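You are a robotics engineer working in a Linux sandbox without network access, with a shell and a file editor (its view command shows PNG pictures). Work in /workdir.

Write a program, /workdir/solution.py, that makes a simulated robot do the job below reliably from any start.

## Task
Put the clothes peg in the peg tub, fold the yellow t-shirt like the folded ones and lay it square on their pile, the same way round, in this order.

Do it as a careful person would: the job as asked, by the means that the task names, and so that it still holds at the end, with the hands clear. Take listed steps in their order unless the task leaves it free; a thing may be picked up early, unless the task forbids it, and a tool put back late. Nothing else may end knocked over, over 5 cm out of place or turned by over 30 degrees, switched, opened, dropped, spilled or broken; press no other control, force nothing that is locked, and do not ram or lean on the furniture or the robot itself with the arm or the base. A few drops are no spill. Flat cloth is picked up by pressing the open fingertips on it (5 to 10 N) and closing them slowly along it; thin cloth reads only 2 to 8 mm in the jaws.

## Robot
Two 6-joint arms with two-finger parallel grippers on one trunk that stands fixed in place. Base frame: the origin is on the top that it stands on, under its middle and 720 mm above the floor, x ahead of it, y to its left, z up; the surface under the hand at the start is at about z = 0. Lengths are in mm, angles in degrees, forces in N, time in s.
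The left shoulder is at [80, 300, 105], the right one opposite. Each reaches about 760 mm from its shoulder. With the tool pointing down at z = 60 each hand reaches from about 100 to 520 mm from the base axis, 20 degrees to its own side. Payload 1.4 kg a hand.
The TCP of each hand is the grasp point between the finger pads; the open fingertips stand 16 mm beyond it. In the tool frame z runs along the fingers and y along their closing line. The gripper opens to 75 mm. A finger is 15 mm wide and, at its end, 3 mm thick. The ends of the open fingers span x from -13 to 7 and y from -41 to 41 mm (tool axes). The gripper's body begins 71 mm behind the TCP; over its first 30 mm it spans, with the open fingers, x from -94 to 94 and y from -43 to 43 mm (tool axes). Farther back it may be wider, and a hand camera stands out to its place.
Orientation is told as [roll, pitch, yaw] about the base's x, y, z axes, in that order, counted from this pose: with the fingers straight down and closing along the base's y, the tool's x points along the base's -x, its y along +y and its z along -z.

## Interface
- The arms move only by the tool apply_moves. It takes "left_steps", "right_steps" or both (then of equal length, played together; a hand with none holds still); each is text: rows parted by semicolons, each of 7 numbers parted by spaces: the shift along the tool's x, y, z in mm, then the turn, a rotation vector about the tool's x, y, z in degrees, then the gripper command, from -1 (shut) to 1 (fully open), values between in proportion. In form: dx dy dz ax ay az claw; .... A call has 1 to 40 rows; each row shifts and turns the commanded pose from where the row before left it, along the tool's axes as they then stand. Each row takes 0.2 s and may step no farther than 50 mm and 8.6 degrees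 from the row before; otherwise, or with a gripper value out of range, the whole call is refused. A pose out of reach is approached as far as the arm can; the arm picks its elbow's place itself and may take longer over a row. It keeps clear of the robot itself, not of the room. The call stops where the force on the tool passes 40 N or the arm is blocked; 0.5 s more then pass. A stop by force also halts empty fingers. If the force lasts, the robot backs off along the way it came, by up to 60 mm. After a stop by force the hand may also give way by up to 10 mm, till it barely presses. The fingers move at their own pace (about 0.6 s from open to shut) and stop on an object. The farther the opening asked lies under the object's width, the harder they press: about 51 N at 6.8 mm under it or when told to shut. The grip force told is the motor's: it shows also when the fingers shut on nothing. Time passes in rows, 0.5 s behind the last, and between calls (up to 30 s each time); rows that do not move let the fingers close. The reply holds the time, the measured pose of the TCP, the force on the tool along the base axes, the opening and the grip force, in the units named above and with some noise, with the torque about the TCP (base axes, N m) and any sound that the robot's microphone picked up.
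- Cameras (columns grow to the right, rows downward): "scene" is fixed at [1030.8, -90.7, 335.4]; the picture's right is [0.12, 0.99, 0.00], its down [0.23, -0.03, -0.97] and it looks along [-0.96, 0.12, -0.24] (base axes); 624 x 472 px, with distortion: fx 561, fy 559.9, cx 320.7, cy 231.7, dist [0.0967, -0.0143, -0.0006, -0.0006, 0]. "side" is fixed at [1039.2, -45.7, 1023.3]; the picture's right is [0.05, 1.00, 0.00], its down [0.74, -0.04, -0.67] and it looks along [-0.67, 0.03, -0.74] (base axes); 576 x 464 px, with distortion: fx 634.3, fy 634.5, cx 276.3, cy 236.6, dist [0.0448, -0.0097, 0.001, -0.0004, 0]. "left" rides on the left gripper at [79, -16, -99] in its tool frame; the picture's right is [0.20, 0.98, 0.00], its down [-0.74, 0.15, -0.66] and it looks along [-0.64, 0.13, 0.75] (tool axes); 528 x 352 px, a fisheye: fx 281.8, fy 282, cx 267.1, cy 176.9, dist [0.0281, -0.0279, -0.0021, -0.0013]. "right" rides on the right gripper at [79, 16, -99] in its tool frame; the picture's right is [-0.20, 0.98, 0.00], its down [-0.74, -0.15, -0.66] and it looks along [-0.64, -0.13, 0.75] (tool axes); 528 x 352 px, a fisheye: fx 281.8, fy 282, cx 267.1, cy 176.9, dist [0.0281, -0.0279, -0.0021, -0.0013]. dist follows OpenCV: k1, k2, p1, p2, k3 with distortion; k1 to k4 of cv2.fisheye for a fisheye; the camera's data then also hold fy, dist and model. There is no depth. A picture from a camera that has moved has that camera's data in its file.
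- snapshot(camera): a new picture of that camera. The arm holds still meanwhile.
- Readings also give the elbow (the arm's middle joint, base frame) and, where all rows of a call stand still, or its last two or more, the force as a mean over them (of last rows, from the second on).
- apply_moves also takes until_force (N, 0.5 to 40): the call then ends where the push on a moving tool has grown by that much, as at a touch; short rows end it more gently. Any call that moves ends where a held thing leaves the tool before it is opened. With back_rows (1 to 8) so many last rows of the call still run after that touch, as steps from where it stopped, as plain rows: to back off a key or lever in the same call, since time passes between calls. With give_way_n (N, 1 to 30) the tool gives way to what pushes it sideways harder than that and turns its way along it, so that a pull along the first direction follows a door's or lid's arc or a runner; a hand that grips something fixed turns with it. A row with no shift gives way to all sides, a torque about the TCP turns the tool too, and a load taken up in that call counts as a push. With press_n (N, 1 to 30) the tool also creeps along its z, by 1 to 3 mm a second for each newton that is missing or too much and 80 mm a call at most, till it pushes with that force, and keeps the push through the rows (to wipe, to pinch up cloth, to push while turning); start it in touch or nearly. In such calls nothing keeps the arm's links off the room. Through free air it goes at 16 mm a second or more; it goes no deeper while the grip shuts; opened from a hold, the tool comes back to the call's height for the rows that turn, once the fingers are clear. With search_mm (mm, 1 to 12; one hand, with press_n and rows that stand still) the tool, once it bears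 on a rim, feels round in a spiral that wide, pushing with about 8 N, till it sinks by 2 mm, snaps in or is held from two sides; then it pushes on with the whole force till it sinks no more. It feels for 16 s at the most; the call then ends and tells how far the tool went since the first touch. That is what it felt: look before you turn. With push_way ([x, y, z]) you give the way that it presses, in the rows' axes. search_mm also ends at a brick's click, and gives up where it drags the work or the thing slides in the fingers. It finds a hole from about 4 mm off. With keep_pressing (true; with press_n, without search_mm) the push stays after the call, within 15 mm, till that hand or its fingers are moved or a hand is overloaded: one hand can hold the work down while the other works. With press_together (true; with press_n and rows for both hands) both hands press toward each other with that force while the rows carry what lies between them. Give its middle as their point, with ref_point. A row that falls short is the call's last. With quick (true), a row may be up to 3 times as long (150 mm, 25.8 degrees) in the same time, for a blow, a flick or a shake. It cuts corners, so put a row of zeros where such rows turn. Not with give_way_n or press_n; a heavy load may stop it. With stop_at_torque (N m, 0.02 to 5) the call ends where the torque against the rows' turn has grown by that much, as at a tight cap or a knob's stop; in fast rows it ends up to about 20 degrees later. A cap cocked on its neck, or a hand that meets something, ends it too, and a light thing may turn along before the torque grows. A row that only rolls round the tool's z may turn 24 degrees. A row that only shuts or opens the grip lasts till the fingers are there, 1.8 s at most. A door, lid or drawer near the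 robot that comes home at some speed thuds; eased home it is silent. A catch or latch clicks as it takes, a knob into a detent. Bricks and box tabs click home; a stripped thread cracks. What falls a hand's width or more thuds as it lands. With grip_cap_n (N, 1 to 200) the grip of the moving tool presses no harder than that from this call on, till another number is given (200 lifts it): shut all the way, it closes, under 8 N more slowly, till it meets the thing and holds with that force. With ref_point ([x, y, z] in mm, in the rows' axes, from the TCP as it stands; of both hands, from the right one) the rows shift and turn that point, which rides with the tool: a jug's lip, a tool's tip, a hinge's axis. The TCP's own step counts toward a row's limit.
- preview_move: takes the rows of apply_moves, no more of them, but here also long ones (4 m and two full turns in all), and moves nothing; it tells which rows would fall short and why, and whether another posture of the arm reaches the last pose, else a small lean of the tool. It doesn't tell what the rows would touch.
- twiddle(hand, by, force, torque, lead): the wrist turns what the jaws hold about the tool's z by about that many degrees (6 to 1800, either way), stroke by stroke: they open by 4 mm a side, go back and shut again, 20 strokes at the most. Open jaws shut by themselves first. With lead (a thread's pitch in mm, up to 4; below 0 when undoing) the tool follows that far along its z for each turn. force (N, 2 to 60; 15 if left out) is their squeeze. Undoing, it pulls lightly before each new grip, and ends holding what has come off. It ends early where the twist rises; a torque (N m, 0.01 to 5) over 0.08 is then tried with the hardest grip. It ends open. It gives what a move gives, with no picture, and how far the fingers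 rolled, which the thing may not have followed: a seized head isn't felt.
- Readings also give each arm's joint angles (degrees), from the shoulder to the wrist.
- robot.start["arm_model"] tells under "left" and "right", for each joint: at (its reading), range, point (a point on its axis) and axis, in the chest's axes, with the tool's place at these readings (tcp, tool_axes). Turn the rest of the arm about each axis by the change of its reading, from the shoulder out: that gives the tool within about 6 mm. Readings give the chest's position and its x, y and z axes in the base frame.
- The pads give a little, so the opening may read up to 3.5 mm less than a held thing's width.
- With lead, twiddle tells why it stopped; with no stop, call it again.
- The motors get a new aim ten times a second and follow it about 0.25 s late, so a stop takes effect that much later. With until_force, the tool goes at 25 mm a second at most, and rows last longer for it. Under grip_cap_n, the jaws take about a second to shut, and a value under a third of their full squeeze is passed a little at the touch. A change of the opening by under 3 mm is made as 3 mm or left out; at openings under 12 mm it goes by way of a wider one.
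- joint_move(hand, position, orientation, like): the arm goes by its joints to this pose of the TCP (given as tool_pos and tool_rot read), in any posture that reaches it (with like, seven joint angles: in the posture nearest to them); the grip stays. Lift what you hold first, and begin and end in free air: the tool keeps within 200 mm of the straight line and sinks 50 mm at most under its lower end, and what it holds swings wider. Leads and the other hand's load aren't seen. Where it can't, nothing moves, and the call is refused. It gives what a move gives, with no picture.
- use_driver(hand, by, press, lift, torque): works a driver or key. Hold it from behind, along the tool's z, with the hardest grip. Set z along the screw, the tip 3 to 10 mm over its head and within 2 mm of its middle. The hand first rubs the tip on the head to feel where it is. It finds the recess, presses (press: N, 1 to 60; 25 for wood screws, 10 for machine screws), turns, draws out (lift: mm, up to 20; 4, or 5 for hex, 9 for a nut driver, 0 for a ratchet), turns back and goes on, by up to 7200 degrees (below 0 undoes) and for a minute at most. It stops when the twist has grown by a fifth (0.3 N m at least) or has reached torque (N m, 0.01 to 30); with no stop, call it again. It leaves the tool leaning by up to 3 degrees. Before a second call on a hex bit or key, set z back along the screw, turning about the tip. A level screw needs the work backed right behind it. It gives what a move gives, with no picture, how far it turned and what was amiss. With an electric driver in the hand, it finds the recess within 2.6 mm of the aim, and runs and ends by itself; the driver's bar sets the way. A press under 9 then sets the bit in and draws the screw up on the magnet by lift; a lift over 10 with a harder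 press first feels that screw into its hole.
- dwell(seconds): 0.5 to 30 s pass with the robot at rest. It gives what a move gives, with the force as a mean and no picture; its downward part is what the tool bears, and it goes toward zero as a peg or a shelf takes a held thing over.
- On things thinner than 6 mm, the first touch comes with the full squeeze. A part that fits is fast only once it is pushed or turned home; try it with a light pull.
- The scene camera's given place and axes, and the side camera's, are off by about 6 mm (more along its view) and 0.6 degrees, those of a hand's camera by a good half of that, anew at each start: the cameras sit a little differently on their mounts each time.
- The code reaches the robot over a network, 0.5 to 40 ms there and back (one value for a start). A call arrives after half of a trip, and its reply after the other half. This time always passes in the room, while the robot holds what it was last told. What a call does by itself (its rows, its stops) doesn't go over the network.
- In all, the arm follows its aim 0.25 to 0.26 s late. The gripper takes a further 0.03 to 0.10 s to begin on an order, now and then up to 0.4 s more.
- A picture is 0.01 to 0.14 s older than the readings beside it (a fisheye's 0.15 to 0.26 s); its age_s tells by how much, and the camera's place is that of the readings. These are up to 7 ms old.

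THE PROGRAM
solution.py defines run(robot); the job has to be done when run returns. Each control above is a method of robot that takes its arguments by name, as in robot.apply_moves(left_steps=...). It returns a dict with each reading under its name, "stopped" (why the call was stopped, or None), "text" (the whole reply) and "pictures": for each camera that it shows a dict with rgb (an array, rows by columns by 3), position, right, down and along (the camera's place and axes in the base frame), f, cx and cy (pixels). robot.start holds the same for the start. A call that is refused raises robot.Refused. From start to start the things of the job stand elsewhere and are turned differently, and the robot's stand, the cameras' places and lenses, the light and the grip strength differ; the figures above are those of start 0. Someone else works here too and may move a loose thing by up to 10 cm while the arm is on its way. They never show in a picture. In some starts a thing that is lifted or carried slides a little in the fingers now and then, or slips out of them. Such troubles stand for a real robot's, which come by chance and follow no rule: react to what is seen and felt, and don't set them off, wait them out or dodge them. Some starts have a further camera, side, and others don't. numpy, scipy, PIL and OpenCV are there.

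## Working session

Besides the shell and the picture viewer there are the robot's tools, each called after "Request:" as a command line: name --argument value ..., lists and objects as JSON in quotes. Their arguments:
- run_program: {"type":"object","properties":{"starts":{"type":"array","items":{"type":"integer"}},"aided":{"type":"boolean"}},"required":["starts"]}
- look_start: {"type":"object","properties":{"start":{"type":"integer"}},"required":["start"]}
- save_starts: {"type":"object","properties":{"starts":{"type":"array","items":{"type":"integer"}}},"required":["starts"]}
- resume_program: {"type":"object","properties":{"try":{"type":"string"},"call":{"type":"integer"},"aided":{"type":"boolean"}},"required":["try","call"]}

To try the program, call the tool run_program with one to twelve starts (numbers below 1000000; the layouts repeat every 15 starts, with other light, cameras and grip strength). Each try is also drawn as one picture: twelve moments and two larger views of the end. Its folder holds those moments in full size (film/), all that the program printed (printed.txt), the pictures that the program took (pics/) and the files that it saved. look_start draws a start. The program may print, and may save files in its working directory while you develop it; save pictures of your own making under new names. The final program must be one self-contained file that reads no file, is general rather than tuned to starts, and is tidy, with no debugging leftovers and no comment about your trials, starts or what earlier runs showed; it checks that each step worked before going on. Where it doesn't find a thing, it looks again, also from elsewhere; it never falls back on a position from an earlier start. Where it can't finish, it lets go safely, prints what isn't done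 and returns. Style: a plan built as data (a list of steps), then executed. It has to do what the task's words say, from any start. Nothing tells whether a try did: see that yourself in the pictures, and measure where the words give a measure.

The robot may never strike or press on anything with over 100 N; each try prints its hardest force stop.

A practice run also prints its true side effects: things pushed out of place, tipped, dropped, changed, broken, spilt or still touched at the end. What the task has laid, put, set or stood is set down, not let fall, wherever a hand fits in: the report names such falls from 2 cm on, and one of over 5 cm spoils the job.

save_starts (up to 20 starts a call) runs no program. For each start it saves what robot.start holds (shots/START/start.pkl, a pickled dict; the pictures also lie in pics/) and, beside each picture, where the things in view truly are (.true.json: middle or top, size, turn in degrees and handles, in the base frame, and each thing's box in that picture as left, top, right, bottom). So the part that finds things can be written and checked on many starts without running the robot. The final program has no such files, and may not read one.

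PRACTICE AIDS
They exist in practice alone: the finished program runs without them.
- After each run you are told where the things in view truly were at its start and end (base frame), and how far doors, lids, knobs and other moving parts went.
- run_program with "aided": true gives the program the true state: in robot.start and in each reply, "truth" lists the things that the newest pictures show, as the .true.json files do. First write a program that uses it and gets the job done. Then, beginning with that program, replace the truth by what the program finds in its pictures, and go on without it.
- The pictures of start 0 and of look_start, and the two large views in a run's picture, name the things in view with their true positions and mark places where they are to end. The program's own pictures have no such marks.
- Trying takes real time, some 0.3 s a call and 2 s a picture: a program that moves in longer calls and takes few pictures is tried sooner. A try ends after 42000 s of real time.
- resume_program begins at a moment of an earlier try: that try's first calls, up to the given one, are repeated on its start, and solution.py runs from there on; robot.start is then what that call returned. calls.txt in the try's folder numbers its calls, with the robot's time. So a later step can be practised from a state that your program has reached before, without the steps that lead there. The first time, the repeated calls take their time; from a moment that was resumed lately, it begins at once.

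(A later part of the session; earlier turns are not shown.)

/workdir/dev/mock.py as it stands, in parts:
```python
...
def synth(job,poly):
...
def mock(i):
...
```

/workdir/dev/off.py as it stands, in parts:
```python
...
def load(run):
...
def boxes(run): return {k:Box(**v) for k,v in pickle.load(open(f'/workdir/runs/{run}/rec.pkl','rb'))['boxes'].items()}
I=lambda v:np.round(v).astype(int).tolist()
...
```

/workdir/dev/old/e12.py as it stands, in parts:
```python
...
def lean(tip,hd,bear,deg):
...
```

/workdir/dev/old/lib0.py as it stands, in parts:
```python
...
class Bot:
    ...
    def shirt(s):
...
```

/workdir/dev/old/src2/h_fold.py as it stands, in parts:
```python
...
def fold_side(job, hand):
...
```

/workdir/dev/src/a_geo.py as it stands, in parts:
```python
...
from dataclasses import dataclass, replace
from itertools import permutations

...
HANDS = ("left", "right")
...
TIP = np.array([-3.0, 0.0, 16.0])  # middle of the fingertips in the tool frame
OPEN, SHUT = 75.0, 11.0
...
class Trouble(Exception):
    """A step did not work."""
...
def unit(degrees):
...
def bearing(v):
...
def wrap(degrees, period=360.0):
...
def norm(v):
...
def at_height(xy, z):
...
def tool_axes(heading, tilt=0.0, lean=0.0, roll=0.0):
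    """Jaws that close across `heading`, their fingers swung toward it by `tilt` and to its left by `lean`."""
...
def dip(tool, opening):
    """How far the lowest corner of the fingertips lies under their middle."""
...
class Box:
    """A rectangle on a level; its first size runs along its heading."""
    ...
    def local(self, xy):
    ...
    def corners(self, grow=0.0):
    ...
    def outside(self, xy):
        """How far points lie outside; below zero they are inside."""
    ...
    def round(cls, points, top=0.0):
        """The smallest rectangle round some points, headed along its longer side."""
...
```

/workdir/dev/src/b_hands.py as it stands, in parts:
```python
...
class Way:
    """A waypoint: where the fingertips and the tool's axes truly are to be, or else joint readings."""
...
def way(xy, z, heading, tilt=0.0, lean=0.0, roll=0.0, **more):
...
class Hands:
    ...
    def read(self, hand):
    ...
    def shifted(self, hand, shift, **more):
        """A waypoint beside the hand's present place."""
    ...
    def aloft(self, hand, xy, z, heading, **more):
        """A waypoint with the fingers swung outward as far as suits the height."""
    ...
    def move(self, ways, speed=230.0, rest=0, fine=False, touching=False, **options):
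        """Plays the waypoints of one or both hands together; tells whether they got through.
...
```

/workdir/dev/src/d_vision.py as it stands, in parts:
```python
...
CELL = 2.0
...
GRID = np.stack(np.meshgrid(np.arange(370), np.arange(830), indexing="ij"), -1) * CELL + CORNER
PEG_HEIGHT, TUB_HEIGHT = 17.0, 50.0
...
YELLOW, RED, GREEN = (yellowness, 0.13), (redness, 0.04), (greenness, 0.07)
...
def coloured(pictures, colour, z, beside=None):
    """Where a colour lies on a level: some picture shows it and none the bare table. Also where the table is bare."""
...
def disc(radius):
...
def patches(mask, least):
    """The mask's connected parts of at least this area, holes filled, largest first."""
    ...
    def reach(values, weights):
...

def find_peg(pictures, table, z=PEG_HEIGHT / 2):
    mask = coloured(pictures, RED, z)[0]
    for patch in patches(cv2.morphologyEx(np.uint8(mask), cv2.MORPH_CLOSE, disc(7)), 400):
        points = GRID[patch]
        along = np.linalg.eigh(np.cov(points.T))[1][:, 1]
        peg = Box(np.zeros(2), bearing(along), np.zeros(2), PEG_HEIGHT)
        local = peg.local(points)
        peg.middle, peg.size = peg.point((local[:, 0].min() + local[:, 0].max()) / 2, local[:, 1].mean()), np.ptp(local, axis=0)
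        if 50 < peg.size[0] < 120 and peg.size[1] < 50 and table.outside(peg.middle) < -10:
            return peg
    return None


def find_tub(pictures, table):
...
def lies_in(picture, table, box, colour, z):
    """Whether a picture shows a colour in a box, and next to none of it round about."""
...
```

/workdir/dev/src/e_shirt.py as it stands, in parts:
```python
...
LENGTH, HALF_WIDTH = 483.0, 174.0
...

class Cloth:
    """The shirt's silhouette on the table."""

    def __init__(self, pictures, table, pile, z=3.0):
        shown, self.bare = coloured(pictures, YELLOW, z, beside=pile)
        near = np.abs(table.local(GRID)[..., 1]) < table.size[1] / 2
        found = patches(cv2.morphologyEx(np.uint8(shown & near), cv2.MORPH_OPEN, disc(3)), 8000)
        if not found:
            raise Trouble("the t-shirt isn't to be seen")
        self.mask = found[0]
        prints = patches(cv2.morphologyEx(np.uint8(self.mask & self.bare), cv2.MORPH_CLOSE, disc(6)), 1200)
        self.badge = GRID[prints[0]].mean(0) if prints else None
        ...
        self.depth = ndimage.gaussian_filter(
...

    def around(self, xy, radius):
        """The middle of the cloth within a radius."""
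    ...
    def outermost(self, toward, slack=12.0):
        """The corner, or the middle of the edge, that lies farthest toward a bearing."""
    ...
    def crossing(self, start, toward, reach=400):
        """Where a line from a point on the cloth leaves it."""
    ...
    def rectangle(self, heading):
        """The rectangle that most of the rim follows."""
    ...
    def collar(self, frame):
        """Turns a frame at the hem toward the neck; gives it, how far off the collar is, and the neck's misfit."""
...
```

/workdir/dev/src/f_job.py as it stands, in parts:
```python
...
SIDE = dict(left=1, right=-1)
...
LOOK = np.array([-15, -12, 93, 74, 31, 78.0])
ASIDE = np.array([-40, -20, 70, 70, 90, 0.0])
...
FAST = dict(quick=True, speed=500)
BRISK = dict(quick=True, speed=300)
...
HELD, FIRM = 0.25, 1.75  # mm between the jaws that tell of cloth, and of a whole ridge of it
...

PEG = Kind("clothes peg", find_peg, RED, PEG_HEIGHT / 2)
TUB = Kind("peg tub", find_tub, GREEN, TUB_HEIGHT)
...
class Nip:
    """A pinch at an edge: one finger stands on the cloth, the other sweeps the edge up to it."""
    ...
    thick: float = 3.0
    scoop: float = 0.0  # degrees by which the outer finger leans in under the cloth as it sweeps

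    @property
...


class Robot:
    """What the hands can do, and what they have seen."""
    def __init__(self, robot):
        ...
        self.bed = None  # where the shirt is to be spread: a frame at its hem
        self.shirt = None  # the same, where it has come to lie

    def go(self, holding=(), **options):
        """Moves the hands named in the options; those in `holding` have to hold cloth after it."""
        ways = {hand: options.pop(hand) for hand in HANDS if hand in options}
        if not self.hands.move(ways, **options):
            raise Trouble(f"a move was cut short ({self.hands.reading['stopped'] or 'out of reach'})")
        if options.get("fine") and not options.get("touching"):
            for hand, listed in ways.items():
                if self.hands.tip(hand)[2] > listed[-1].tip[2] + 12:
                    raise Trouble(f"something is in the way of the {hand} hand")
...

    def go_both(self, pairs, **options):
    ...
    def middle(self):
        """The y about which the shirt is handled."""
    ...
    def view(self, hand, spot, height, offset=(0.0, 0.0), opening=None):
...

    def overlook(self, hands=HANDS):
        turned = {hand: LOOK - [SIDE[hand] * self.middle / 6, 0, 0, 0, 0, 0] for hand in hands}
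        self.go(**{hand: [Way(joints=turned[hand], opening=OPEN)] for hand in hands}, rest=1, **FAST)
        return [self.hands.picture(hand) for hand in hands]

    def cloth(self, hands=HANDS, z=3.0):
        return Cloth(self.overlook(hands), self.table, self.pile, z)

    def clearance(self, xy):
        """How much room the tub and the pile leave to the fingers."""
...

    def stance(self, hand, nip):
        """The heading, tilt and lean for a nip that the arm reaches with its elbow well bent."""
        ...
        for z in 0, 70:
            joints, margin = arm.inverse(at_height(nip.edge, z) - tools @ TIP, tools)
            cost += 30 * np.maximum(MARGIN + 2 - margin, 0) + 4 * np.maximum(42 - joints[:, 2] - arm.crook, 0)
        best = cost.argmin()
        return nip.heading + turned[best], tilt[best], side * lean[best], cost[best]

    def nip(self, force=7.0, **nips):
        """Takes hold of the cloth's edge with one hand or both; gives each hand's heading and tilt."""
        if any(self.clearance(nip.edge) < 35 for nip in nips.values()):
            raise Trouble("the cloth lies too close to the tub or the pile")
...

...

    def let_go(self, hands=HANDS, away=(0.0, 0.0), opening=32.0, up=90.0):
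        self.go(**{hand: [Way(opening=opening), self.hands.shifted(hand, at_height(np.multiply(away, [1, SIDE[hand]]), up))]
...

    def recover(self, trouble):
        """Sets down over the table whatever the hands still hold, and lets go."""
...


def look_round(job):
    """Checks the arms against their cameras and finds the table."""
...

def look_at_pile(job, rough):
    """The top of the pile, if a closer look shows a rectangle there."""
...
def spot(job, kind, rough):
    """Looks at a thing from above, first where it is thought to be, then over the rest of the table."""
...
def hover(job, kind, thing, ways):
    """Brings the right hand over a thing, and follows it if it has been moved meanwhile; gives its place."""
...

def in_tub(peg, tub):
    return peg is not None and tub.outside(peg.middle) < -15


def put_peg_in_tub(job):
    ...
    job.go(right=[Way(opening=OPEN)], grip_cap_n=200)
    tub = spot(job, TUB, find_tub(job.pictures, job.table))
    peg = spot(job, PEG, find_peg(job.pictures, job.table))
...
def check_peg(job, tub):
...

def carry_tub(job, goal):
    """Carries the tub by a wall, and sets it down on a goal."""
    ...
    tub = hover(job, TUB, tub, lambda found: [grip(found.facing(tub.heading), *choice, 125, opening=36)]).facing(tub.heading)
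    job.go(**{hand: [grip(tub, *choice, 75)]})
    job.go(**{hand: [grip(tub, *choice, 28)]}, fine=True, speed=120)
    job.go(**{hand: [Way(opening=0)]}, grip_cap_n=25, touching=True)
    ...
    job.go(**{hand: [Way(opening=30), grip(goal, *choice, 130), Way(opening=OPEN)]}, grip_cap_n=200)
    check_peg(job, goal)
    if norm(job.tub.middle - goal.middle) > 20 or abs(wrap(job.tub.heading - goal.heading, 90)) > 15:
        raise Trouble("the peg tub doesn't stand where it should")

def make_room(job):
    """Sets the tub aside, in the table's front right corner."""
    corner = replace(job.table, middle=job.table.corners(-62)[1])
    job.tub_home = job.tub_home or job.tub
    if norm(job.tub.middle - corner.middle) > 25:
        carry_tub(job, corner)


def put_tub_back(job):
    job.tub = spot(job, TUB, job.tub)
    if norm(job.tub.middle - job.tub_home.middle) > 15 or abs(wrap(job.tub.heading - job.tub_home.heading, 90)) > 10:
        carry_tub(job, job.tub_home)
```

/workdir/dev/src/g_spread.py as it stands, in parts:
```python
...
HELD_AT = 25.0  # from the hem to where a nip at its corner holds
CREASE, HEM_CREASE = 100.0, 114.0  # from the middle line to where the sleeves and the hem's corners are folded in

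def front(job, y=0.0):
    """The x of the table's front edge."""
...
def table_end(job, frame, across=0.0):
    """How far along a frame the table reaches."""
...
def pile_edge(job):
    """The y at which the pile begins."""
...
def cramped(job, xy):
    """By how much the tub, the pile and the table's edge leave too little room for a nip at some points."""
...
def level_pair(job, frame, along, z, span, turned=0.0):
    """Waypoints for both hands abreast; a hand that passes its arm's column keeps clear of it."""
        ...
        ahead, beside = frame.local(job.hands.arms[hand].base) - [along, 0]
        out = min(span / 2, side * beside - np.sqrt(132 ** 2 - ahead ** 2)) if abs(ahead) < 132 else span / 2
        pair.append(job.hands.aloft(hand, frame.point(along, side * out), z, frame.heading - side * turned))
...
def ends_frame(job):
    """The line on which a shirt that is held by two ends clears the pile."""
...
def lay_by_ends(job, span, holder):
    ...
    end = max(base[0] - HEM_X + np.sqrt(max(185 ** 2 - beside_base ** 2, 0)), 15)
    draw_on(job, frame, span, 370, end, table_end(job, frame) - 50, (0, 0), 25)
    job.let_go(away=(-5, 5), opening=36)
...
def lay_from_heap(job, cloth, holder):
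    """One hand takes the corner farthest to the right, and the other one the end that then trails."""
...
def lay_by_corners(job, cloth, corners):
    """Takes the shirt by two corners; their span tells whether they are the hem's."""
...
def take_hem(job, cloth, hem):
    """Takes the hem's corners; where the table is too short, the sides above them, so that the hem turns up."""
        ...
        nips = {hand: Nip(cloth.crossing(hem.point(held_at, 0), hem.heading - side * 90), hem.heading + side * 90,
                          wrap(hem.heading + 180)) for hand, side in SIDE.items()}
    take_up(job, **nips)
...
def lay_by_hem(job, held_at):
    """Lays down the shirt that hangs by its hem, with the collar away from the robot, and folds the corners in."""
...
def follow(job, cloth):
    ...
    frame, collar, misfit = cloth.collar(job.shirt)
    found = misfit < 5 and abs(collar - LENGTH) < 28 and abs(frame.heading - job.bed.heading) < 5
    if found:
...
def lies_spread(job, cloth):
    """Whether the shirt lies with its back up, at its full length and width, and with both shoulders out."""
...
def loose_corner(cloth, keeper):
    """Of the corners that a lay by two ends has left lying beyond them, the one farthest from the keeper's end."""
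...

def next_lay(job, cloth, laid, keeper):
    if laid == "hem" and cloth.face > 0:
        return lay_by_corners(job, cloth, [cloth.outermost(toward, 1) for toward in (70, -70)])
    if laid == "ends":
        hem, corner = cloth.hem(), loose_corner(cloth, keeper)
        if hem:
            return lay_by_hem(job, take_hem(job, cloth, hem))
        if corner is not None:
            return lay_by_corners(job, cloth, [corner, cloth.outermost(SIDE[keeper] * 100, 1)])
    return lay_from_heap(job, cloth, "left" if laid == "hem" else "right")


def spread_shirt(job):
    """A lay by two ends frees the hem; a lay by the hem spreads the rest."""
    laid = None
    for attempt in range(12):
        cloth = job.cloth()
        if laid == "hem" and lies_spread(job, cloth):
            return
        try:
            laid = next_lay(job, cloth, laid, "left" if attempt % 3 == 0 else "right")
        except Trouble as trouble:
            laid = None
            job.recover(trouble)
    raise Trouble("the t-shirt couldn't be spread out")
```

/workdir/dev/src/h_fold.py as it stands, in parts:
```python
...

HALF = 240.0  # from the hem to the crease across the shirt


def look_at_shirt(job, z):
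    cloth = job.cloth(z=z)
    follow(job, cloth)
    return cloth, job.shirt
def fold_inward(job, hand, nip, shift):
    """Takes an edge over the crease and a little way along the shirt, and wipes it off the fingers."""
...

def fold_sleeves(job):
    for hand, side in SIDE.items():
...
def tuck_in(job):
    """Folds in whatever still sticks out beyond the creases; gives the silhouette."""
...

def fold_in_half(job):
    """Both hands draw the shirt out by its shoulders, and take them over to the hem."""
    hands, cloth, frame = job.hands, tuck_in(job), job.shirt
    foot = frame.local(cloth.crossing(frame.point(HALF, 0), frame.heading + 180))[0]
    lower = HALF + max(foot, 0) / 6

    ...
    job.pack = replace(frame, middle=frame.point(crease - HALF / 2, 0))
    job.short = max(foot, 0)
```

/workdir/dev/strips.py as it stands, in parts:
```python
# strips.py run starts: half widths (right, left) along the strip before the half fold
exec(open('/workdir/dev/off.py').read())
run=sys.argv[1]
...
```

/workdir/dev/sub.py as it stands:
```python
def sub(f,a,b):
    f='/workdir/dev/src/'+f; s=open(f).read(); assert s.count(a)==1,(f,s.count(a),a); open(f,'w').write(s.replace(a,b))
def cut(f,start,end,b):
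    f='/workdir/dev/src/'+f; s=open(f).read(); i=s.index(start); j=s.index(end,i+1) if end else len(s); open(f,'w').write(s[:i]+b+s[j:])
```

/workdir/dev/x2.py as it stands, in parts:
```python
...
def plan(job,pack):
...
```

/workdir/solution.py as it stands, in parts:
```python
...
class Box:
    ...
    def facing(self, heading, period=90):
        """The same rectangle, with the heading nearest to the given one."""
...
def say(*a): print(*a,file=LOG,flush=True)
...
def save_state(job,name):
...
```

```bash
cd /workdir/dev; cat > /tmp/ed1.py <<'EOF'
exec(open('/workdir/dev/sub.py').read())
# ---- vision
cut('d_vision.py','def find_peg(','        along = np.linalg','''def find_peg(pictures, table):
    mask = cv2.morphologyEx(np.uint8(coloured(pictures, RED, PEG_HEIGHT / 2)[0]), cv2.MORPH_OPEN, disc(2))
    for patch in patches(cv2.dilate(mask, disc(12)), 2000):
        points = GRID[patch & (mask > 0)]
''')
sub('d_vision.py','if 50 < peg.size[0] < 120 and peg.size[1] < 50 and','if len(points) * CELL ** 2 > 350 and 50 < peg.size[0] < 120 and peg.size[1] < 50 and')
# ---- job
sub('f_job.py','''    scoop: float = 0.0  # degrees by which the outer finger leans in under the cloth as it sweeps
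''','''    level: float = 0.0  # of what the cloth lies on
''')
sub('f_job.py','''        self.shirt = None  # the same, where it has come to lie
''','''        self.shirt = None  # the same, where it has come to lie
        self.pack = None  # the folded shirt on the table
''')
cut('f_job.py','        ways = {hand: options.pop(hand)','        if options.get("fine")','''        ways = {hand: options.pop(hand) for hand in HANDS if hand in options}
        if not self.hands.move(ways, **options):
            near = all(last.tip is not None and norm(self.hands.tip(hand) - last.tip) < 30 for hand, (*_, last) in ways.items())
            if self.hands.reading["stopped"] or not near:
                raise Trouble(f"a move was cut short ({self.hands.reading['stopped'] or 'out of reach'})")
''')
cut('f_job.py','    def cloth(self','    def clearance','''    def cloth(self, z=3.0):
        """The shirt's silhouette; where the usual look doesn't show it, the hands look at the table's ends."""
        pictures = self.overlook()
        for hand, side in SIDE.items():
            if not silhouettes(pictures, self.table, self.pile, z)[0]:
                pictures += [self.view(hand, np.array([300, side * 380, 0]), 450)]
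        return Cloth(pictures, self.table, self.pile, z)

''')
sub('f_job.py','''    def overlook(self, hands=HANDS):
        turned = {hand: LOOK - [SIDE[hand] * self.middle / 6, 0, 0, 0, 0, 0] for hand in hands}
        self.go(**{hand: [Way(joints=turned[hand], opening=OPEN)] for hand in hands}, rest=1, **FAST)
        return [self.hands.picture(hand) for hand in hands]
''','''    def overlook(self):
        turned = {hand: LOOK - [side * self.middle / 6, 0, 0, 0, 0, 0] for hand, side in SIDE.items()}
        self.go(**{hand: [Way(joints=turned[hand], opening=OPEN)] for hand in HANDS}, rest=1, **FAST)
        return [self.hands.picture(hand) for hand in HANDS]
''')
sub('f_job.py','at_height(nip.edge, z) - tools @ TIP','at_height(nip.edge, nip.level + z) - tools @ TIP')
cut('f_job.py','        if any(self.clearance(nip.edge) < 35','    def let_go','''        if any(self.clearance(nip.edge) < 35 for nip in nips.values() if not nip.level):
            raise Trouble("the cloth lies too close to the tub or the pile")
        stances = {hand: self.stance(hand, nip) for hand, nip in nips.items()}

        def ways(*stages):
            listed = {}
            for hand, nip in nips.items():
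                heading, tool = stances[hand][0], tool_axes(*stances[hand])
                inward = unit(heading + np.sign(wrap(nip.inward - nip.heading)) * 90)
                listed[hand] = []
                for z, opening, more in stages:
                    opening = opening or nip.opening
                    xy = nip.edge + inward * (nip.depth - opening / 2 - 2)
                    listed[hand].append(Way(at_height(xy, nip.level + z + dip(tool, opening)), tool, opening, **more))
            return listed

        z, sweep = -1, int(np.ceil(max(nip.opening for nip in nips.values()) / 17))
        self.go(**ways((120, None, {}), (75, None, {})), **FAST)
        self.go(**ways((38, None, {})))
        for enough in FIRM, FIRM, HELD:
            self.go(**ways((15, None, {})), fine=True)
            swept = self.hands.move(ways((z + 2, None, dict(press=force - 1, rows=2)), (z, 12, dict(press=force, rows=sweep)),
                                         (z - 1, 4, dict(press=force))), fine=True, touching=True)
            nips = {hand: replace(nip, edge=nip.edge + 12 * swept * unit(nip.inward))
                    for hand, nip in nips.items() if not (swept and self.hands.opening(hand) > enough)}
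            if not nips:
                return {hand: stance[:2] for hand, stance in stances.items()}
            z += -3 if swept else 3
            self.go(**{hand: [self.hands.shifted(hand, [0, 0, 6], opening=max(30, self.hands.opening(hand)), rows=2), listed[0]]
                       for hand, listed in ways((35, None, {})).items()}, speed=150)
        raise Trouble(f"the {min(nips)} hand caught no cloth")

''')
sub('f_job.py','return nip.heading + turned[best], tilt[best], side * lean[best], cost[best]','return nip.heading + turned[best], tilt[best], side * lean[best]')
cut('f_job.py','    def recover(self','def look_round','''    def recover(self):
        """Sets down on the table whatever the hands still hold, lets go and lifts them clear."""
        hands, ways = self.hands, {}
        for hand in HANDS:
            tip = hands.tip(hand)
            if HELD < hands.opening(hand) < 30 and tip[2] > 45 and self.bed:
                xy = np.array([np.clip(tip[0], 240, 360), np.clip(tip[1], self.middle - 200, min(self.middle + 200, pile_edge(self) - 120))])
                ways[hand] = [hands.aloft(hand, xy, z, 0) for z in (max(tip[2], 140), 45)]
        if ways:
            hands.move(ways, **BRISK)
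        for hand in HANDS:
            up = max(0, 150 - hands.tip(hand)[2])
            hands.move({hand: [Way(opening=max(45, hands.opening(hand))), hands.shifted(hand, [0, 0, up])]}, grip_cap_n=200)


''')
sub('f_job.py','''def in_tub(peg, tub):
    return peg is not None and tub.outside(peg.middle) < -15
''','''def peg_in_tub(job, rough):
    """Finds the tub anew, and tells whether the peg lies in it."""
    job.tub = spot(job, TUB, rough)
    return lies_in(job.hands.picture("right"), job.table, replace(job.tub, size=job.tub.size - 20), RED, PEG.level)
''')
cut('f_job.py','    tub = spot(job, TUB, find_tub(job.pictures','def carry_tub','''    if peg_in_tub(job, job.tub or find_tub(job.pictures, job.table)):
        return
    peg = spot(job, PEG, find_peg(job.pictures, job.table))
    peg = hover(job, PEG, peg, lambda peg: [over(peg, 180, z, 60) for z in (130, 65)])
    job.go(right=[over(peg, 180, 35)])
    job.go(right=[over(peg, 180, 3)], fine=True, speed=120)
    job.go(right=[Way(opening=0)], grip_cap_n=15, touching=True)
    job.go(right=[hands.shifted("right", [0, 0, 110])])
    tub = hover(job, TUB, spot(job, TUB, job.tub), lambda tub: [over(tub, 90, 120)])
    if hands.opening("right") < 4:
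        raise Trouble("the clothes peg isn't in the hand")
    job.go(right=[over(tub, 90, 75)])
    job.go(right=[over(tub, 90, 8)], fine=True, speed=120)
    job.go(right=[Way(opening=42), over(tub, 90, 110), Way(opening=OPEN)], grip_cap_n=200)
    if not peg_in_tub(job, tub):
        raise Trouble("the clothes peg isn't in the tub")


''')
sub('f_job.py','''    job.go(**{hand: [grip(tub, *choice, 75)]})
''','''    job.tub_home = job.tub_home or tub
    job.go(**{hand: [grip(tub, *choice, 75)]})
''')
sub('f_job.py','''    check_peg(job, goal)
''','''    if not peg_in_tub(job, goal):
        raise Trouble("the clothes peg isn't in the tub")
''')
cut('f_job.py','def make_room',None,'''def make_room(job):
    """Sets the tub aside, in the table's front right corner."""
    corner = replace(job.table, middle=job.table.corners(-62)[1])
    if norm(job.tub.middle - corner.middle) > 25:
        carry_tub(job, corner)


def put_tub_back(job):
    if job.tub_home:
        job.tub = spot(job, TUB, job.tub)
        if norm(job.tub.middle - job.tub_home.middle) > 15 or abs(wrap(job.tub.heading - job.tub_home.heading, 90)) > 10:
            carry_tub(job, job.tub_home)
''')
# ---- shirt
cut('e_shirt.py','class Cloth:','        prints = patches','''def silhouettes(pictures, table, pile, z):
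    """The large yellow patches on the table beside the pile, and where the pictures show no yellow."""
    shown, bare = coloured(pictures, YELLOW, z, beside=pile)
    near = np.abs(table.local(GRID)[..., 1]) < table.size[1] / 2
    return patches(cv2.morphologyEx(np.uint8(shown & near), cv2.MORPH_OPEN, disc(3)), 8000), bare


class Cloth:
    """The shirt's silhouette on the table."""

    def __init__(self, pictures, table, pile, z=3.0):
        found, bare = silhouettes(pictures, table, pile, z)
        if not found:
            raise Trouble("the t-shirt isn't to be seen")
        self.mask = found[0]
''')
sub('e_shirt.py','self.mask & self.bare','self.mask & bare')
# ---- spread
sub('g_spread.py','np.sqrt(132 ** 2 - ahead ** 2)) if abs(ahead) < 132 else','np.sqrt(COLUMN ** 2 - ahead ** 2)) if abs(ahead) < COLUMN else')
sub('g_spread.py','CREASE, HEM_CREASE =','COLUMN = 146.0  # how far the fingertips keep from the axis of their arm\'s column\nCREASE, HEM_CREASE =')
sub('g_spread.py','table_end(job, frame) - 50, (0, 0), 25)','table_end(job, frame) - 30, (0, 0), 50)')
sub('g_spread.py','''                          wrap(hem.heading + 180)) for''','''                          wrap(hem.heading + 180), 36) for''')
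sub('g_spread.py','abs(frame.heading - job.bed.heading) < 5','abs(frame.heading - job.bed.heading) < 7')
cut('g_spread.py','def next_lay',None,'''def next_lay(job, cloth, laid, keeper):
    """Takes the shirt up in the way that suits how it lies, and lays it down; tells by what it was held."""
    hem, corner = cloth.hem(), loose_corner(cloth, keeper)
    if hem:
        return lay_by_hem(job, take_hem(job, cloth, hem))
    if laid == "hem" and cloth.face > 0:
        return lay_by_corners(job, cloth, [cloth.outermost(toward, 1) for toward in (70, -70)])
    if laid == "ends" and corner is not None:
        return lay_by_corners(job, cloth, [corner, cloth.outermost(SIDE[keeper] * 100, 1)])
    return lay_from_heap(job, cloth, "left" if laid == "hem" else "right")


def spread_shirt(job):
    """A lay by two ends frees the hem; a lay by the hem spreads the rest."""
    laid = None
    for attempt in range(12):
        cloth = job.cloth()
        if laid == "hem" and lies_spread(job, cloth):
            return
        try:
            laid = next_lay(job, cloth, laid, "left" if attempt % 3 == 0 else "right")
        except Trouble as trouble:
            print(f"The t-shirt is taken up anew: {trouble}.")
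            laid = None
            job.recover()
    raise Trouble("the t-shirt doesn't lie spread out")
''')
# ---- fold
sub('h_fold.py','''HALF = 240.0  # from the hem to the crease across the shirt


def look_at_shirt(job, z):
    cloth = job.cloth(z=z)
''','''HALF = 240.0  # the length of the folded shirt


def look_at_shirt(job):
    cloth = job.cloth(z=7)
''')
cut('h_fold.py','def fold_sleeves','def fold_in_half','''def fold_side(job, hand, cloth):
    """Folds in a sleeve, or else what sticks out farthest on its side."""
    frame, side = job.shirt, SIDE[hand]
    along, out = (frame.local(cloth.rim) * [1, side]).T
    widest = out[along > 270].max(initial=0)
    if widest < HALF_WIDTH:
        edge = cloth.rim[(out - cramped(job, cloth.rim)).argmax()]
        return fold_inward(job, hand, Nip(edge, frame.heading - side * 90, frame.heading, 22, 5), 0)
    short = np.maximum(widest - max(0.37 * (widest - HALF_WIDTH), 6) - out, 0)
    edge = cloth.rim[(np.abs(along - 315) + 8 * short + 20 * cramped(job, cloth.rim)).argmin()]
    inward = frame.heading - side * np.clip(-side * wrap(bearing(cloth.around(edge, 60) - edge) - frame.heading), 60, 125)
    return fold_inward(job, hand, Nip(edge, inward, inward + side * 90), min(8, LENGTH - 140 - frame.local(edge)[0]))


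def fold_sides(job):
    """Folds both sides in, till nothing sticks out beyond the creases."""
    for _ in range(6):
        cloth, frame = look_at_shirt(job)
        along, across = frame.local(cloth.rim).T
        if cloth.face < 0 or along.min() > 110 or along.max() < LENGTH - 45:
            raise Trouble("the t-shirt no longer lies at its full length")
        wide = [hand for hand, side in SIDE.items() if (side * across).max() > CREASE + 24]
        if not wide:
            return
        try:
            fold_side(job, wide[0], cloth)
        except Trouble as trouble:
            print(f"A side is folded anew: {trouble}.")
            job.recover()
    raise Trouble("the t-shirt's sides aren't folded in")


''')
sub('h_fold.py','''    hands, cloth, frame = job.hands, tuck_in(job), job.shirt
''','''    hands, (cloth, frame) = job.hands, look_at_shirt(job)
''')
sub('h_fold.py','lower = HALF + max(foot, 0) / 6','lower = np.interp(foot, [5, 45], [HALF + 4, HALF - 19])  # from the hem to the crease, less where the hem is turned up')
sub('h_fold.py','''
    job.short = max(foot, 0)''','')
EOF
python3 /tmp/ed1.py
cat > src/i_pile.py <<'EOF'


# ---------------------------------------------------------------- on to the pile

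PACK_HEIGHT = 18.0
TRAIL = 105.0  # a dragged pack swings into line within about this distance
BALANCE = np.array([11.0, -15.0])  # where its weight then rests, from its middle
GRIP_ALONG, GRIP_IN = 8.0, 38.0  # where it is held: from its middle, and in from its left edge
SHARES = np.linspace(0, 1, 25)[:, None]


def find_pack(job):
    """The folded shirt's silhouette and its rectangle, as seen from right above."""
    job.go(right=[Way(joints=ASIDE)], **FAST)
    picture = job.view("left", at_height(job.pack.middle, 0), 430, opening=0)
    cloth = Cloth([picture], job.table, job.pile, PACK_HEIGHT)
    return cloth, cloth.rectangle(job.pack.heading)


def check_pack(job):
    """The folded shirt has to be of the pile's size, with nothing sticking out and the print in its place."""
    cloth, pack = find_pack(job)
    if not (215 < pack.size[0] < 262 and 192 < pack.size[1] < 236):
        raise Trouble("the folded t-shirt isn't of the size of those on the pile")
    if pack.outside(cloth.rim).max() > 15:
        raise Trouble("something sticks out of the folded t-shirt")
    if cloth.badge is None or np.any(np.abs(pack.local(cloth.badge) - [28, -8]) > 20):
        raise Trouble("the folded t-shirt's front doesn't lie square on top")


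def course(job, pack, first, second):
    """The hand's way with two bends in it, and the places of the pack as it trails after the hand."""
    grip = np.array([GRIP_ALONG, pack.size[1] / 2 - GRIP_IN])
    start, end = pack.point(*grip), job.pile.point(*grip)
    path = start + (end - start) * SHARES + 6.75 * SHARES * (1 - SHARES) * (first * (1 - SHARES) + second * SHARES) * [1, 0]
    places = [pack]
    for step, point in zip(np.diff(path, axis=0), path[1:]):
        swing = unit(bearing(step) - places[-1].heading - bearing(grip - BALANCE))[1] * norm(step) / TRAIL
        place = replace(pack, heading=places[-1].heading + np.degrees(swing))
        places.append(replace(place, middle=point - grip @ place.axes))
    return path, places


def best_course(job, pack):
    """The course on which the pack keeps clear of the arm's column and arrives square."""
    def cost(bends):
        places = course(job, pack, *bends)[1]
        gap = min(replace(place, middle=place.point(0, 15), size=place.size - [0, 30]).outside(job.hands.arms["left"].base)
                  for place in places)
        return abs(places[-1].heading - job.pile.heading) + max(50 - gap, 0) / 2 + (norm(bends) / 80) ** 2

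    return course(job, pack, *min(product(np.r_[-120:121:15.0], np.r_[-180:181:10.0]), key=cost))


def draw_on_pile(job, pack):
    """The left hand draws the pack that it holds along the table and up on to the pile, and lets go outward."""
    pile, top = job.pile, job.pile.top + 7
    path, places = best_course(job, pack)
    off = pack.local(job.hands.tip("left")) - pack.local(path[0]) + [0, 26]
    places = places[:-1] + [pile] * 3
    heights = np.interp(np.linalg.norm(path[-1] - path, axis=1), [0, 35, 80, 150, 230, 480, 600],
                        [top + 24, top + 70, top + 95, top + 80, 125, 110, 40])

    def at(index, z, beyond=0.0, **more):
        return way(path[index] + (off + [0, beyond]) @ places[index].axes, z, places[index + 2].heading, 0, -20, **more)

    job.go(left=[at(index, heights[index]) for index in (*range(2, 21, 2), 21, 22, 23, 24)], holding=["left"], speed=150)
    job.go(left=[at(24, top + 16)], fine=True, speed=150)
    job.go(left=[at(24, top + 18, 19, opening=48, rows=3), at(24, top + 24, 45), at(24, top + 100, 50)], fine=True, speed=130)


def lay_on_pile(job):
    job.pile = look_at_pile(job, job.pile) or job.pile
    cloth, pack = find_pack(job)
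    edge = cloth.crossing(pack.point(GRIP_ALONG, 0), pack.heading + 90)
    job.nip(10.0, left=Nip(edge, pack.heading - 90, pack.heading, 54, 6))
    try:
        draw_on_pile(job, pack)
    except Trouble as trouble:
        print(f"On the way to the pile {trouble}.")
        job.recover()


def check_pile(job):
    pass


def take_off_pile(job):
    """Lifts the shirt straight off the pile, so as not to drag the others along, and lays it on the table."""
    hands, pile = job.hands, job.pile
    if any(patch.sum() * CELL ** 2 > 25000 for patch in silhouettes(job.overlook(), job.table, pile, 3.0)[0]):
        return
    job.go(right=[Way(joints=ASIDE)], **FAST)
    heading = job.nip(left=Nip(pile.point(20, 10), pile.heading - 90, pile.heading, 54, 3, pile.top + 10))["left"][0]
    over, goal = pile.point(20, -30), np.array([min(330, front(job) - 150), job.middle])
    path = (over, 200), (over, 350), (over, 520), (goal, 520), (goal + [-40, -60], 250), (goal + [-60, -120], 40)
    job.go(left=[hands.aloft("left", xy, z, heading - 30 * (xy is not over)) for xy, z in path], holding=["left"], **BRISK)
    job.let_go(["left"], opening=45)
EOF
cat > src/j_plan.py <<'EOF'


# ---------------------------------------------------------------- the plan

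def clear_hands(job):
    job.go(**{hand: [Way(joints=LOOK, opening=OPEN)] for hand in HANDS}, **FAST)


@dataclass
class Step:
    """A step raises Trouble where it finds that it hasn't worked; the plan then goes back and tries again."""
    aim: str
    action: object
    tries: int = 3
    back_to: object = None  # the action to go on with after a failure, if not the step's own
    remedy: object = None  # what has to be done before that
    needed: bool = True  # whether the steps after it depend on it


PLAN = [
    Step("find the table", look_round),
    Step("find the pile", find_the_pile, back_to=look_round),
    Step("put the clothes peg in the peg tub", put_peg_in_tub, tries=6),
    Step("set the peg tub aside", make_room, back_to=put_peg_in_tub, needed=False),
    Step("spread the t-shirt out", spread_shirt, tries=2),
    Step("fold the t-shirt's sides in", fold_sides, tries=6, back_to=spread_shirt),
    Step("fold the t-shirt in half", fold_in_half, tries=5, back_to=fold_sides),
    Step("get the t-shirt folded like those on the pile", check_pack, tries=6, back_to=spread_shirt, needed=False),
    Step("lay the t-shirt on the pile", lay_on_pile, tries=4, back_to=check_pack),
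    Step("get the t-shirt square on the pile", check_pile, tries=4, back_to=spread_shirt, remedy=take_off_pile),
]
TIDY_UP = [
    Step("put the peg tub back", put_tub_back, tries=4, needed=False),
    Step("take the hands clear", clear_hands),
]


def attempt(job, action):
    """Tells whether an action worked; where it didn't, the hands let go safely."""
    for work in action, Robot.recover:
        try:
            work(job)
            return work is action
        except (Trouble, job.hands.robot.Refused) as trouble:
            print(f"Trouble: {trouble}.")
    return False


def execute(job, plan):
    """Works through a plan; gives the aims that it didn't reach."""
    actions, failures, undone, index = [step.action for step in plan], [0] * len(plan), {}, 0
    while index < len(plan):
        step = plan[index]
        undone.pop(index, None)
        if attempt(job, step.action):
            index += 1
            continue
        failures[index] += 1
        if failures[index] < step.tries:
            if step.remedy:
                attempt(job, step.remedy)
            index = actions.index(step.back_to or step.action)
        elif step.needed:
            undone.update({later: plan[later].aim for later in range(index, len(plan))})
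            break
        else:
            undone[index] = step.aim
            index += 1
    return list(undone.values())


def run(robot):
    job = Robot(robot)
    undone = execute(job, PLAN) + execute(job, TIDY_UP)
    print("Not done: " + "; ".join(undone) + "." if undone else "The job is done.")
EOF
sed -i 's/^from itertools import permutations/from itertools import permutations, product/' src/a_geo.py
cat > t_peg.py <<'EOF'
exec(open('/workdir/dev/off.py').read())
for d in sorted(glob.glob('/workdir/runs/04[89]_*')):
    run=os.path.basename(d); P=load(run); B=boxes(run); tb=B['table']; T={}
    for q in P[:16]: T.update(q.truth)
    pg=find_peg(P[:16],tb); t=T['clothes peg']; o=[run[9:], pg and I(pg.middle-t['centre'][:2])]
    for k,p in enumerate(P[16:34]):
        if p.hand!='right': continue
        t,u=p.truth['clothes peg'],p.truth['peg tub']; tub=find_tub([p],tb); pg=find_peg([p],tb)
        inside=norm(np.array(t['centre'][:2])-u['centre'][:2])<45 and t['centre'][2]<30
        s=''
        if tub and norm(p.position[:2]-tub.middle)<60 and p.position[2]>250: s+=f"{'IN' if inside else 'out'}={int(lies_in(p,tb,replace(tub,size=tub.size-20),RED,8.5))}"
        if pg and not inside and t['centre'][2]<30: s+=f" {I(pg.middle-t['centre'][:2])}{wrap(pg.heading-t['yaw'],180):.0f}"
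        if s: o.append(s)
    print(*o)
EOF
python3 t_peg.py
```

```text
135 [-2, 1] out=0  [-2, 0]1  [3, 3]1 out=0 IN=1 IN=1 IN=1 IN=1
136 [-2, 0] out=0 [-2, 0]4  [0, -1]-0  [-1, 0]0 out=0 IN=1 IN=1 IN=1 IN=1
137 [-3, 2] out=0  [-2, 2]1  [-4, 5]-0 out=0 IN=1 IN=1 IN=1 IN=1
138 [-1, 0] out=0 [17, 13]19  [0, 0]-0  [0, 4]-0 out=0 IN=1 IN=1 IN=1 IN=1
139 [2, 0] out=0 [-1, -6]2  [0, -1]0  [1, 3]1 out=0 IN=1 IN=1 IN=1 IN=1
140 [0, 2] out=0 [-3, 3]0  [0, 2]1  [-1, 8]-0 out=0 IN=1 IN=1 IN=1 IN=1
141 [-1, -3] out=0  [1, -2]-1  [2, -1]0 out=0 IN=1 IN=1 IN=1 IN=1
142 [3, 2] out=0 [1, 3]0  [1, 2]-0  [0, 1]1 out=0 IN=1 IN=1 IN=1 IN=1
144 [-2, -2] out=0 [2, -2]-0  [-1, -2]-1  [4, 0]-0 out=0 IN=1 IN=1 IN=1 IN=1
145 [-1, -1] out=0  [2, -3]1  [-2, 7]1 out=0 IN=1 IN=1
147 [2, 4] out=0 [-1, 9]0  [2, 3]-0  [0, 6]1 out=0 IN=1 IN=1 IN=1 IN=1
149 [2, 7] out=0  [-1, 1]0  [2, 3]0 out=0 IN=1 IN=1 IN=1 IN=1
150 [-1, 3] out=0  [-2, 4]1  [2, 6]2 out=0 IN=1 IN=1 IN=1 IN=1
151 [0, 1] out=0 [2, 1]7  [1, -1]-1  [0, 3]1 out=0 IN=1 IN=1 IN=1 IN=1
152 [-2, 1] out=0  [0, 2]-1  [-1, 8]1 out=0 IN=1 IN=1 IN=1 IN=1
153 [3, 3] out=0 [16, 14]13  [-1, 3]0  [1, 4]0 out=0 IN=1 IN=1 IN=1 IN=1
154 [2, -1] out=0 [-2, 4]1  [0, 1]-0  [0, 5]0 out=0 IN=1 IN=1 IN=1 IN=1
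155 [0, 0] out=0 [-8, 5]-0  [-6, 6]1  [-4, 9]1 out=0 IN=1 IN=1 IN=1 IN=1
157 [2, -2] out=0 [3, -2]-0  [2, -1]-1  [1, -1]-0 out=0 IN=1 IN=1 IN=1 IN=1
159 [-1, -3] out=0 [0, -2]-0  [-1, -1]0  [2, -1]0 out=0 IN=1 IN=1 IN=1 IN=1
160 [-2, -1] out=0  [1, -1]0  [-2, 6]1 out=0 IN=1 IN=1 IN=1 IN=1
162 [0, 4] out=0 [1, 5]-1  [1, 2]0  [2, 7]0 out=0 IN=1 IN=1 IN=1 IN=1
163 [-3, -12]  [-2, -4]1 out=0 [5, -4]5  [-1, -4]2  [2, 5]3 out=0 IN=1 IN=1
164 [3, 6] out=0  [-2, 0]-0  [2, 3]1 out=0 IN=1 IN=1 IN=1 IN=1
```

```bash
cd /workdir/dev; cat > t_mock.py <<'EOF'
exec(open('/workdir/dev/mock.py').read())
UP=np.array([[0,174],[308,170],[287,210],[370,272],[446,161],[474,66],[483,54],[475,24],[473,0]],float); UP=np.r_[UP,UP[-2::-1]*[1,-1]]
def look_at_pile(job,p): return p
for i in map(int,sys.argv[1:]):
    job=mock(i); print('layout',i,'bed',I(job.bed.middle),job.bed.heading,'end',round(table_end(job,job.bed)))
    job.cloth=lambda *a,**k:(job.overlook(),synth(job,poly))[1]
    fr=Box(np.array([front(job)-60,ends_frame(job).middle[1]]),180,np.array([0,340.])); poly=fr.point(*np.minimum(UP,[300,999]).T)
    def stretch(job,f,x,z,h,*a): job.go_both([level_pair(job,f,330,320,290,h),level_pair(job,f,x,z,312,h)],**BRISK); return 330
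    c=job.cloth(); print(' hem?',c.hem() is not None, next_lay(job,c,'ends','right')); fr=job.shirt; foot=max(job.bed.local(fr.middle)[0]*-1,0); print(' hem',I(fr.middle),'foot',round(foot))
    poly=fr.point(*np.maximum(UP,[foot,-999]).T); print(' spread',np.round(job.cloth().collar(job.shirt)[1:],1),lies_spread(job,job.cloth()))
    for h in HANDS: fold_side(job,h,job.cloth())
    poly=fr.point(*np.clip(UP,[foot,-100],[999,100]).T); fold_sides(job); fold_in_half(job)
    p=replace(job.pack,size=np.array([240,210.])); print(' pack',I(p.middle)); poly=p.corners(); synth(job,poly); _c=course; L=[]
    def course(*a): r=_c(*a); L.append((a[2:],r)); return r
    lay_on_pile(job); course=_c; print(' bends',I(L[-1][0]),'err',round(L[-1][1][1][-1].heading-job.pile.heading),'gap',round(min(q.outside([60,300]) for q in L[-1][1][1])),' t',round(job.hands.robot.t))
    _s=silhouettes; silhouettes=lambda *a:([],0); take_off_pile(job); silhouettes=_s; job.recover(); clear_hands(job)
EOF
time ANG=16 python3 t_mock.py 0 1 4 5 7 9 10 13 14 2>&1 | cut -c1-150
```

```text
layout 0 bed [55, 0] 0.0 end 485
 hem? True hem
 hem [45, 0] foot 10
 spread [483.7   1.1] True
   fold_inward left way3 [352, -70, 81] shift 0 turn 20
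   fold_inward right way3 [354, 70, 81] shift 0 turn 20
 pack [276, 0]
   draw_on_pile left way9 [238, 579, 153] shift 0 turn 20
   draw_on_pile left way10 [232, 603, 155] shift 0 turn 22
   draw_on_pile left way11 [225, 627, 141] shift 0 turn 22
   draw_on_pile left way12 [218, 652, 120] shift 0 turn 20
   draw_on_pile left way0 [205, 694, 80] shift 0 turn 18
   draw_on_pile left way1 [201, 720, 86] shift 0 turn 22
   draw_on_pile left way2 [200, 725, 162] shift 0 turn 34
 bends [0, 20] err 0 gap 77  t 81
layout 1 bed [55, 0] 0.0 end 435
 hem? True hem
 hem [14, 0] foot 41
 spread [484.2   0.7] True
   fold_inward left way3 [322, -70, 81] shift 0 turn 18
   fold_inward right way3 [324, 70, 81] shift 0 turn 18
 pack [267, 0]
   draw_on_pile left way2 [200, 646, 162] shift 0 turn 24
 bends [45, 50] err 0 gap 135  t 80
layout 4 bed [55, 0] 0.0 end 485
 hem? True hem
 hem [45, 0] foot 10
 spread [483.7   1.1] True
   fold_inward left way3 [352, -70, 81] shift 0 turn 20
   fold_inward right way3 [354, 70, 81] shift 0 turn 20
 pack [276, 0]
   draw_on_pile left way9 [210, 602, 148] shift 0 turn 22
   draw_on_pile left way10 [224, 627, 153] shift 0 turn 26
   draw_on_pile left way11 [242, 653, 150] shift 0 turn 26
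   draw_on_pile left way12 [266, 677, 132] shift 0 turn 26
   draw_on_pile left way13 [294, 702, 86] shift 0 turn 24
   draw_on_pile left way0 [294, 702, 78] shift 0 turn 24
   draw_on_pile left way0 [304, 718, 80] shift 0 turn 26
   draw_on_pile left way1 [317, 741, 86] shift 0 turn 32
   draw_on_pile left way2 [319, 745, 162] shift 0 turn 42
 bends [45, -100] err 0 gap 54  t 81
   nip margin 3 jump 30
layout 5 bed [55, 0] 0.0 end 485
 hem? True hem
 hem [45, 0] foot 10
 spread [483.7   1.1] True
   fold_inward left way3 [352, -70, 81] shift 0 turn 20
   fold_inward right way3 [354, 70, 81] shift 0 turn 20
 pack [276, 0]
   draw_on_pile left way10 [234, 585, 155] shift 0 turn 18
   draw_on_pile left way11 [216, 608, 147] shift 0 turn 18
   draw_on_pile left way2 [146, 696, 162] shift 0 turn 28
 bends [0, 70] err 0 gap 98  t 81
   nip margin 3 jump 31
layout 7 bed [58, -5] -8.0 end 436
 hem? True hem
 hem [12, 10] foot 48
 spread [483.4   0.8] True
   fold_inward left way2 [333, -111, 20] shift 0 turn 20
   fold_inward left way3 [327, -126, 81] shift 0 turn 30
 pack [264, -24]
   draw_on_pile left way2 [349, 468, 162] shift 0 turn 24
 bends [-15, -40] err 0 gap 69  t 81
layout 9 bed [55, 0] 0.0 end 485
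 hem? True hem
 hem [45, 0] foot 10
 spread [483.7   1.1] True
   fold_inward left way3 [352, -70, 81] shift 0 turn 20
   fold_inward right way3 [354, 70, 81] shift 0 turn 20
 pack [276, 0]
   draw_on_pile left way8 [286, 571, 139] shift 0 turn 22
   draw_on_pile left way9 [302, 624, 151] shift 0 turn 28
   draw_on_pile left way10 [309, 650, 156] shift 0 turn 32
   draw_on_pile left way11 [317, 677, 143] shift 0 turn 32
   draw_on_pile left way12 [325, 703, 122] shift 0 turn 32
   draw_on_pile left way13 [333, 730, 86] shift 0 turn 32
   draw_on_pile left way0 [333, 730, 78] shift 0 turn 32
   draw_on_pile left way0 [338, 748, 80] shift 0 turn 36
   draw_on_pile left way1 [346, 773, 86] shift 0 turn 42
   draw_on_pile left way2 [347, 778, 162] shift 0 turn 52
 bends [-45, -20] err 0 gap 53  t 81
   nip margin 4 jump 35
layout 10 bed [55, 0] 0.0 end 385
 hem? True hem
 hem [-20, 0] foot 75
 spread [476.    3.4] True
   fold_inward right way3 [252, 102, 81] shift 0 turn 18
 pack [265, 1]
   draw_on_pile left way9 [171, 616, 152] shift 0 turn 22
   draw_on_pile left way10 [171, 643, 157] shift 0 turn 26
   draw_on_pile left way11 [174, 669, 142] shift 0 turn 24
   draw_on_pile left way12 [179, 696, 121] shift 0 turn 24
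   draw_on_pile left way13 [187, 722, 86] shift 0 turn 22
   draw_on_pile left way0 [187, 722, 78] shift 0 turn 22
   draw_on_pile left way0 [188, 741, 80] shift 0 turn 24
   draw_on_pile left way1 [189, 767, 86] shift 0 turn 28
   draw_on_pile left way2 [189, 772, 162] shift 0 turn 38
 bends [45, -40] err 0 gap 55  t 81
   nip margin 3 jump 33
layout 13 bed [55, 0] 0.0 end 485
 hem? True hem
 hem [45, 0] foot 10
 spread [483.7   1.1] True
   fold_inward left way3 [352, -70, 81] shift 0 turn 20
   fold_inward right way3 [354, 70, 81] shift 0 turn 20
 pack [276, 0]
   draw_on_pile left way7 [395, 485, 130] shift 0 turn 18
   draw_on_pile left way8 [390, 535, 140] shift 0 turn 22
   draw_on_pile left way9 [377, 583, 151] shift 0 turn 26
   draw_on_pile left way10 [366, 608, 156] shift 0 turn 26
   draw_on_pile left way11 [354, 632, 144] shift 0 turn 26
   draw_on_pile left way12 [338, 655, 125] shift 0 turn 24
   draw_on_pile left way13 [319, 679, 86] shift 0 turn 22
   draw_on_pile left way0 [319, 679, 78] shift 0 turn 20
   draw_on_pile left way0 [313, 697, 80] shift 0 turn 22
   draw_on_pile left way1 [305, 722, 86] shift 0 turn 26
   draw_on_pile left way2 [303, 726, 162] shift 0 turn 36
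 bends [15, 70] err -1 gap 154  t 81
layout 14 bed [63, -12] -20.0 end 454
 hem? True hem
 hem [27, 9] foot 41
 spread [483.8   0.9] True
   fold_inward left way2 [338, -107, 96] shift 0 turn 18
   fold_inward left way3 [319, -144, 25] shift 0 turn 24
   fold_inward left way0 [319, -144, 20] shift 0 turn 24
   fold_inward left way1 [319, -148, 20] shift 0 turn 24
   fold_inward left way2 [320, -184, 22] shift 0 turn 32
   fold_inward left way3 [321, -200, 83] shift 0 turn 40
   fold_in_half right way3 [113, -176, 150] shift 10 turn 6
 pack [206, -57]
 bends [45, 40] err 0 gap 138  t 79
   take_off_pile left way5 [270, -215, 40] shift 0 turn 22
real	0m21.166s
user	0m20.972s
sys	0m0.343s
```

```bash
cd /workdir/dev; cat > /tmp/ed2.py <<'EOF'
exec(open('/workdir/dev/sub.py').read())
sub('i_pile.py','''    job.go(left=[at(24, top + 18, 19, opening=48, rows=3), at(24, top + 24, 45), at(24, top + 100, 50)], fine=True, speed=130)
''','''    out = np.clip(job.table.size[1] / 2 - job.table.local(job.hands.tip("left"))[1] - 45, 19, 45)
    job.go(left=[at(24, top + 18, 19, opening=48, rows=3), at(24, top + 24, out), at(24, top + 100, out)], fine=True, speed=130)
''')
EOF
python3 /tmp/ed2.py
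cat > x1.py <<'EOF'

SNAP=('draw_on_pile','take_off_pile')
BUDGET=5400; FORCED=[1]
def print(*a): say('P:',*[str(x)[:130] for x in a])
def late():
    if time.time()-T0>BUDGET: raise SystemError('enough')
_nl=next_lay
def next_lay(job,c,laid,k):
    h=c.hem(); say('fit',laid,'face',c.face,'hem',h and (I(h.middle),round(h.heading),round(h.size[1]))); late()
    save_state(job,'lay')
    return _nl(job,c,laid,k)
_fo=follow
def follow(job,c):
    f,l,m=c.collar(job.shirt); ok=_fo(job,c); o=job.shirt.local(c.rim); say(f'neck {f.heading-job.bed.heading:.1f}deg {l:.0f} sd{m:.1f}',int(ok),'w',I([o[:,1].min(),o[:,1].max()]),'foot',round(o[:,0].min())); return ok
def tbox(heading):
    t=THINGS['yellow t-shirt']; return Box.round(np.array(t['corners'])[:,:2]).facing(heading),t
_fp=find_pack
def find_pack(job):
    c,p=_fp(job); o=p.outside(c.rim)
    if sys._getframe(1).f_code.co_name=='check_pack':
        b,t=tbox(p.heading); say('pack',I(p.middle),round(p.heading),I(p.size),'out',I([o.min(),o.max()]),'badge',c.badge is not None and I(p.local(c.badge)),'true',I(b.size),'top',t['top_z'])
    job.seen=p; return c,p
_bc=best_course
def best_course(job,pack):
    global course
    _c=course; L=[]
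    def course(*a): r=_c(*a); L.append(a[2:]); return r
    r=_bc(job,pack); course=_c; say('bends',I(L[-1])); return r
def look(job):
    spot=at_height(job.pile.middle,job.pile.top)
    job.view('left',spot,430,opening=0); job.view('left',spot,150,(150,-200),opening=0)
    s=THINGS['folded yellow t-shirt2']; s0=THINGS['folded yellow t-shirt1']; f=Box(np.array(s['centre'][:2]),s['yaw']-90,np.array([244,215.])); b,t=tbox(f.heading)
    say('ONPILE',I(f.local(b.middle)),round(b.heading-f.heading),I(b.size),I(f.local(np.array(t['corners']))),'neck',I(f.local(np.array(t['neck']))),'top',t['top_z'],'slab',I(job.pile.local(f.middle)),round(f.heading-job.pile.heading))
    if FORCED[0]: FORCED[0]-=1; raise Trouble('forced')
PLAN[-1].action=look
_st=stretch
def stretch(job,*a):
    s=_st(job,*a); say('span',round(s)); return s
_at=attempt
def attempt(job,action):
    say('==',action.__name__); ok=_at(job,action); save_state(job,action.__name__); return ok
def whole(job):
    try: say(execute(job,PLAN))
    except SystemError: say('ENOUGH')
    say(execute(job,TIDY_UP))
EOF
python3 mk.py x1.py whole; python3 -c "
import ast;ast.parse(open('/workdir/solution.py').read())"; python3 -m pyflakes /workdir/solution.py 2>&1 | head
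```

```text
python3.13: No module named pyflakes
```

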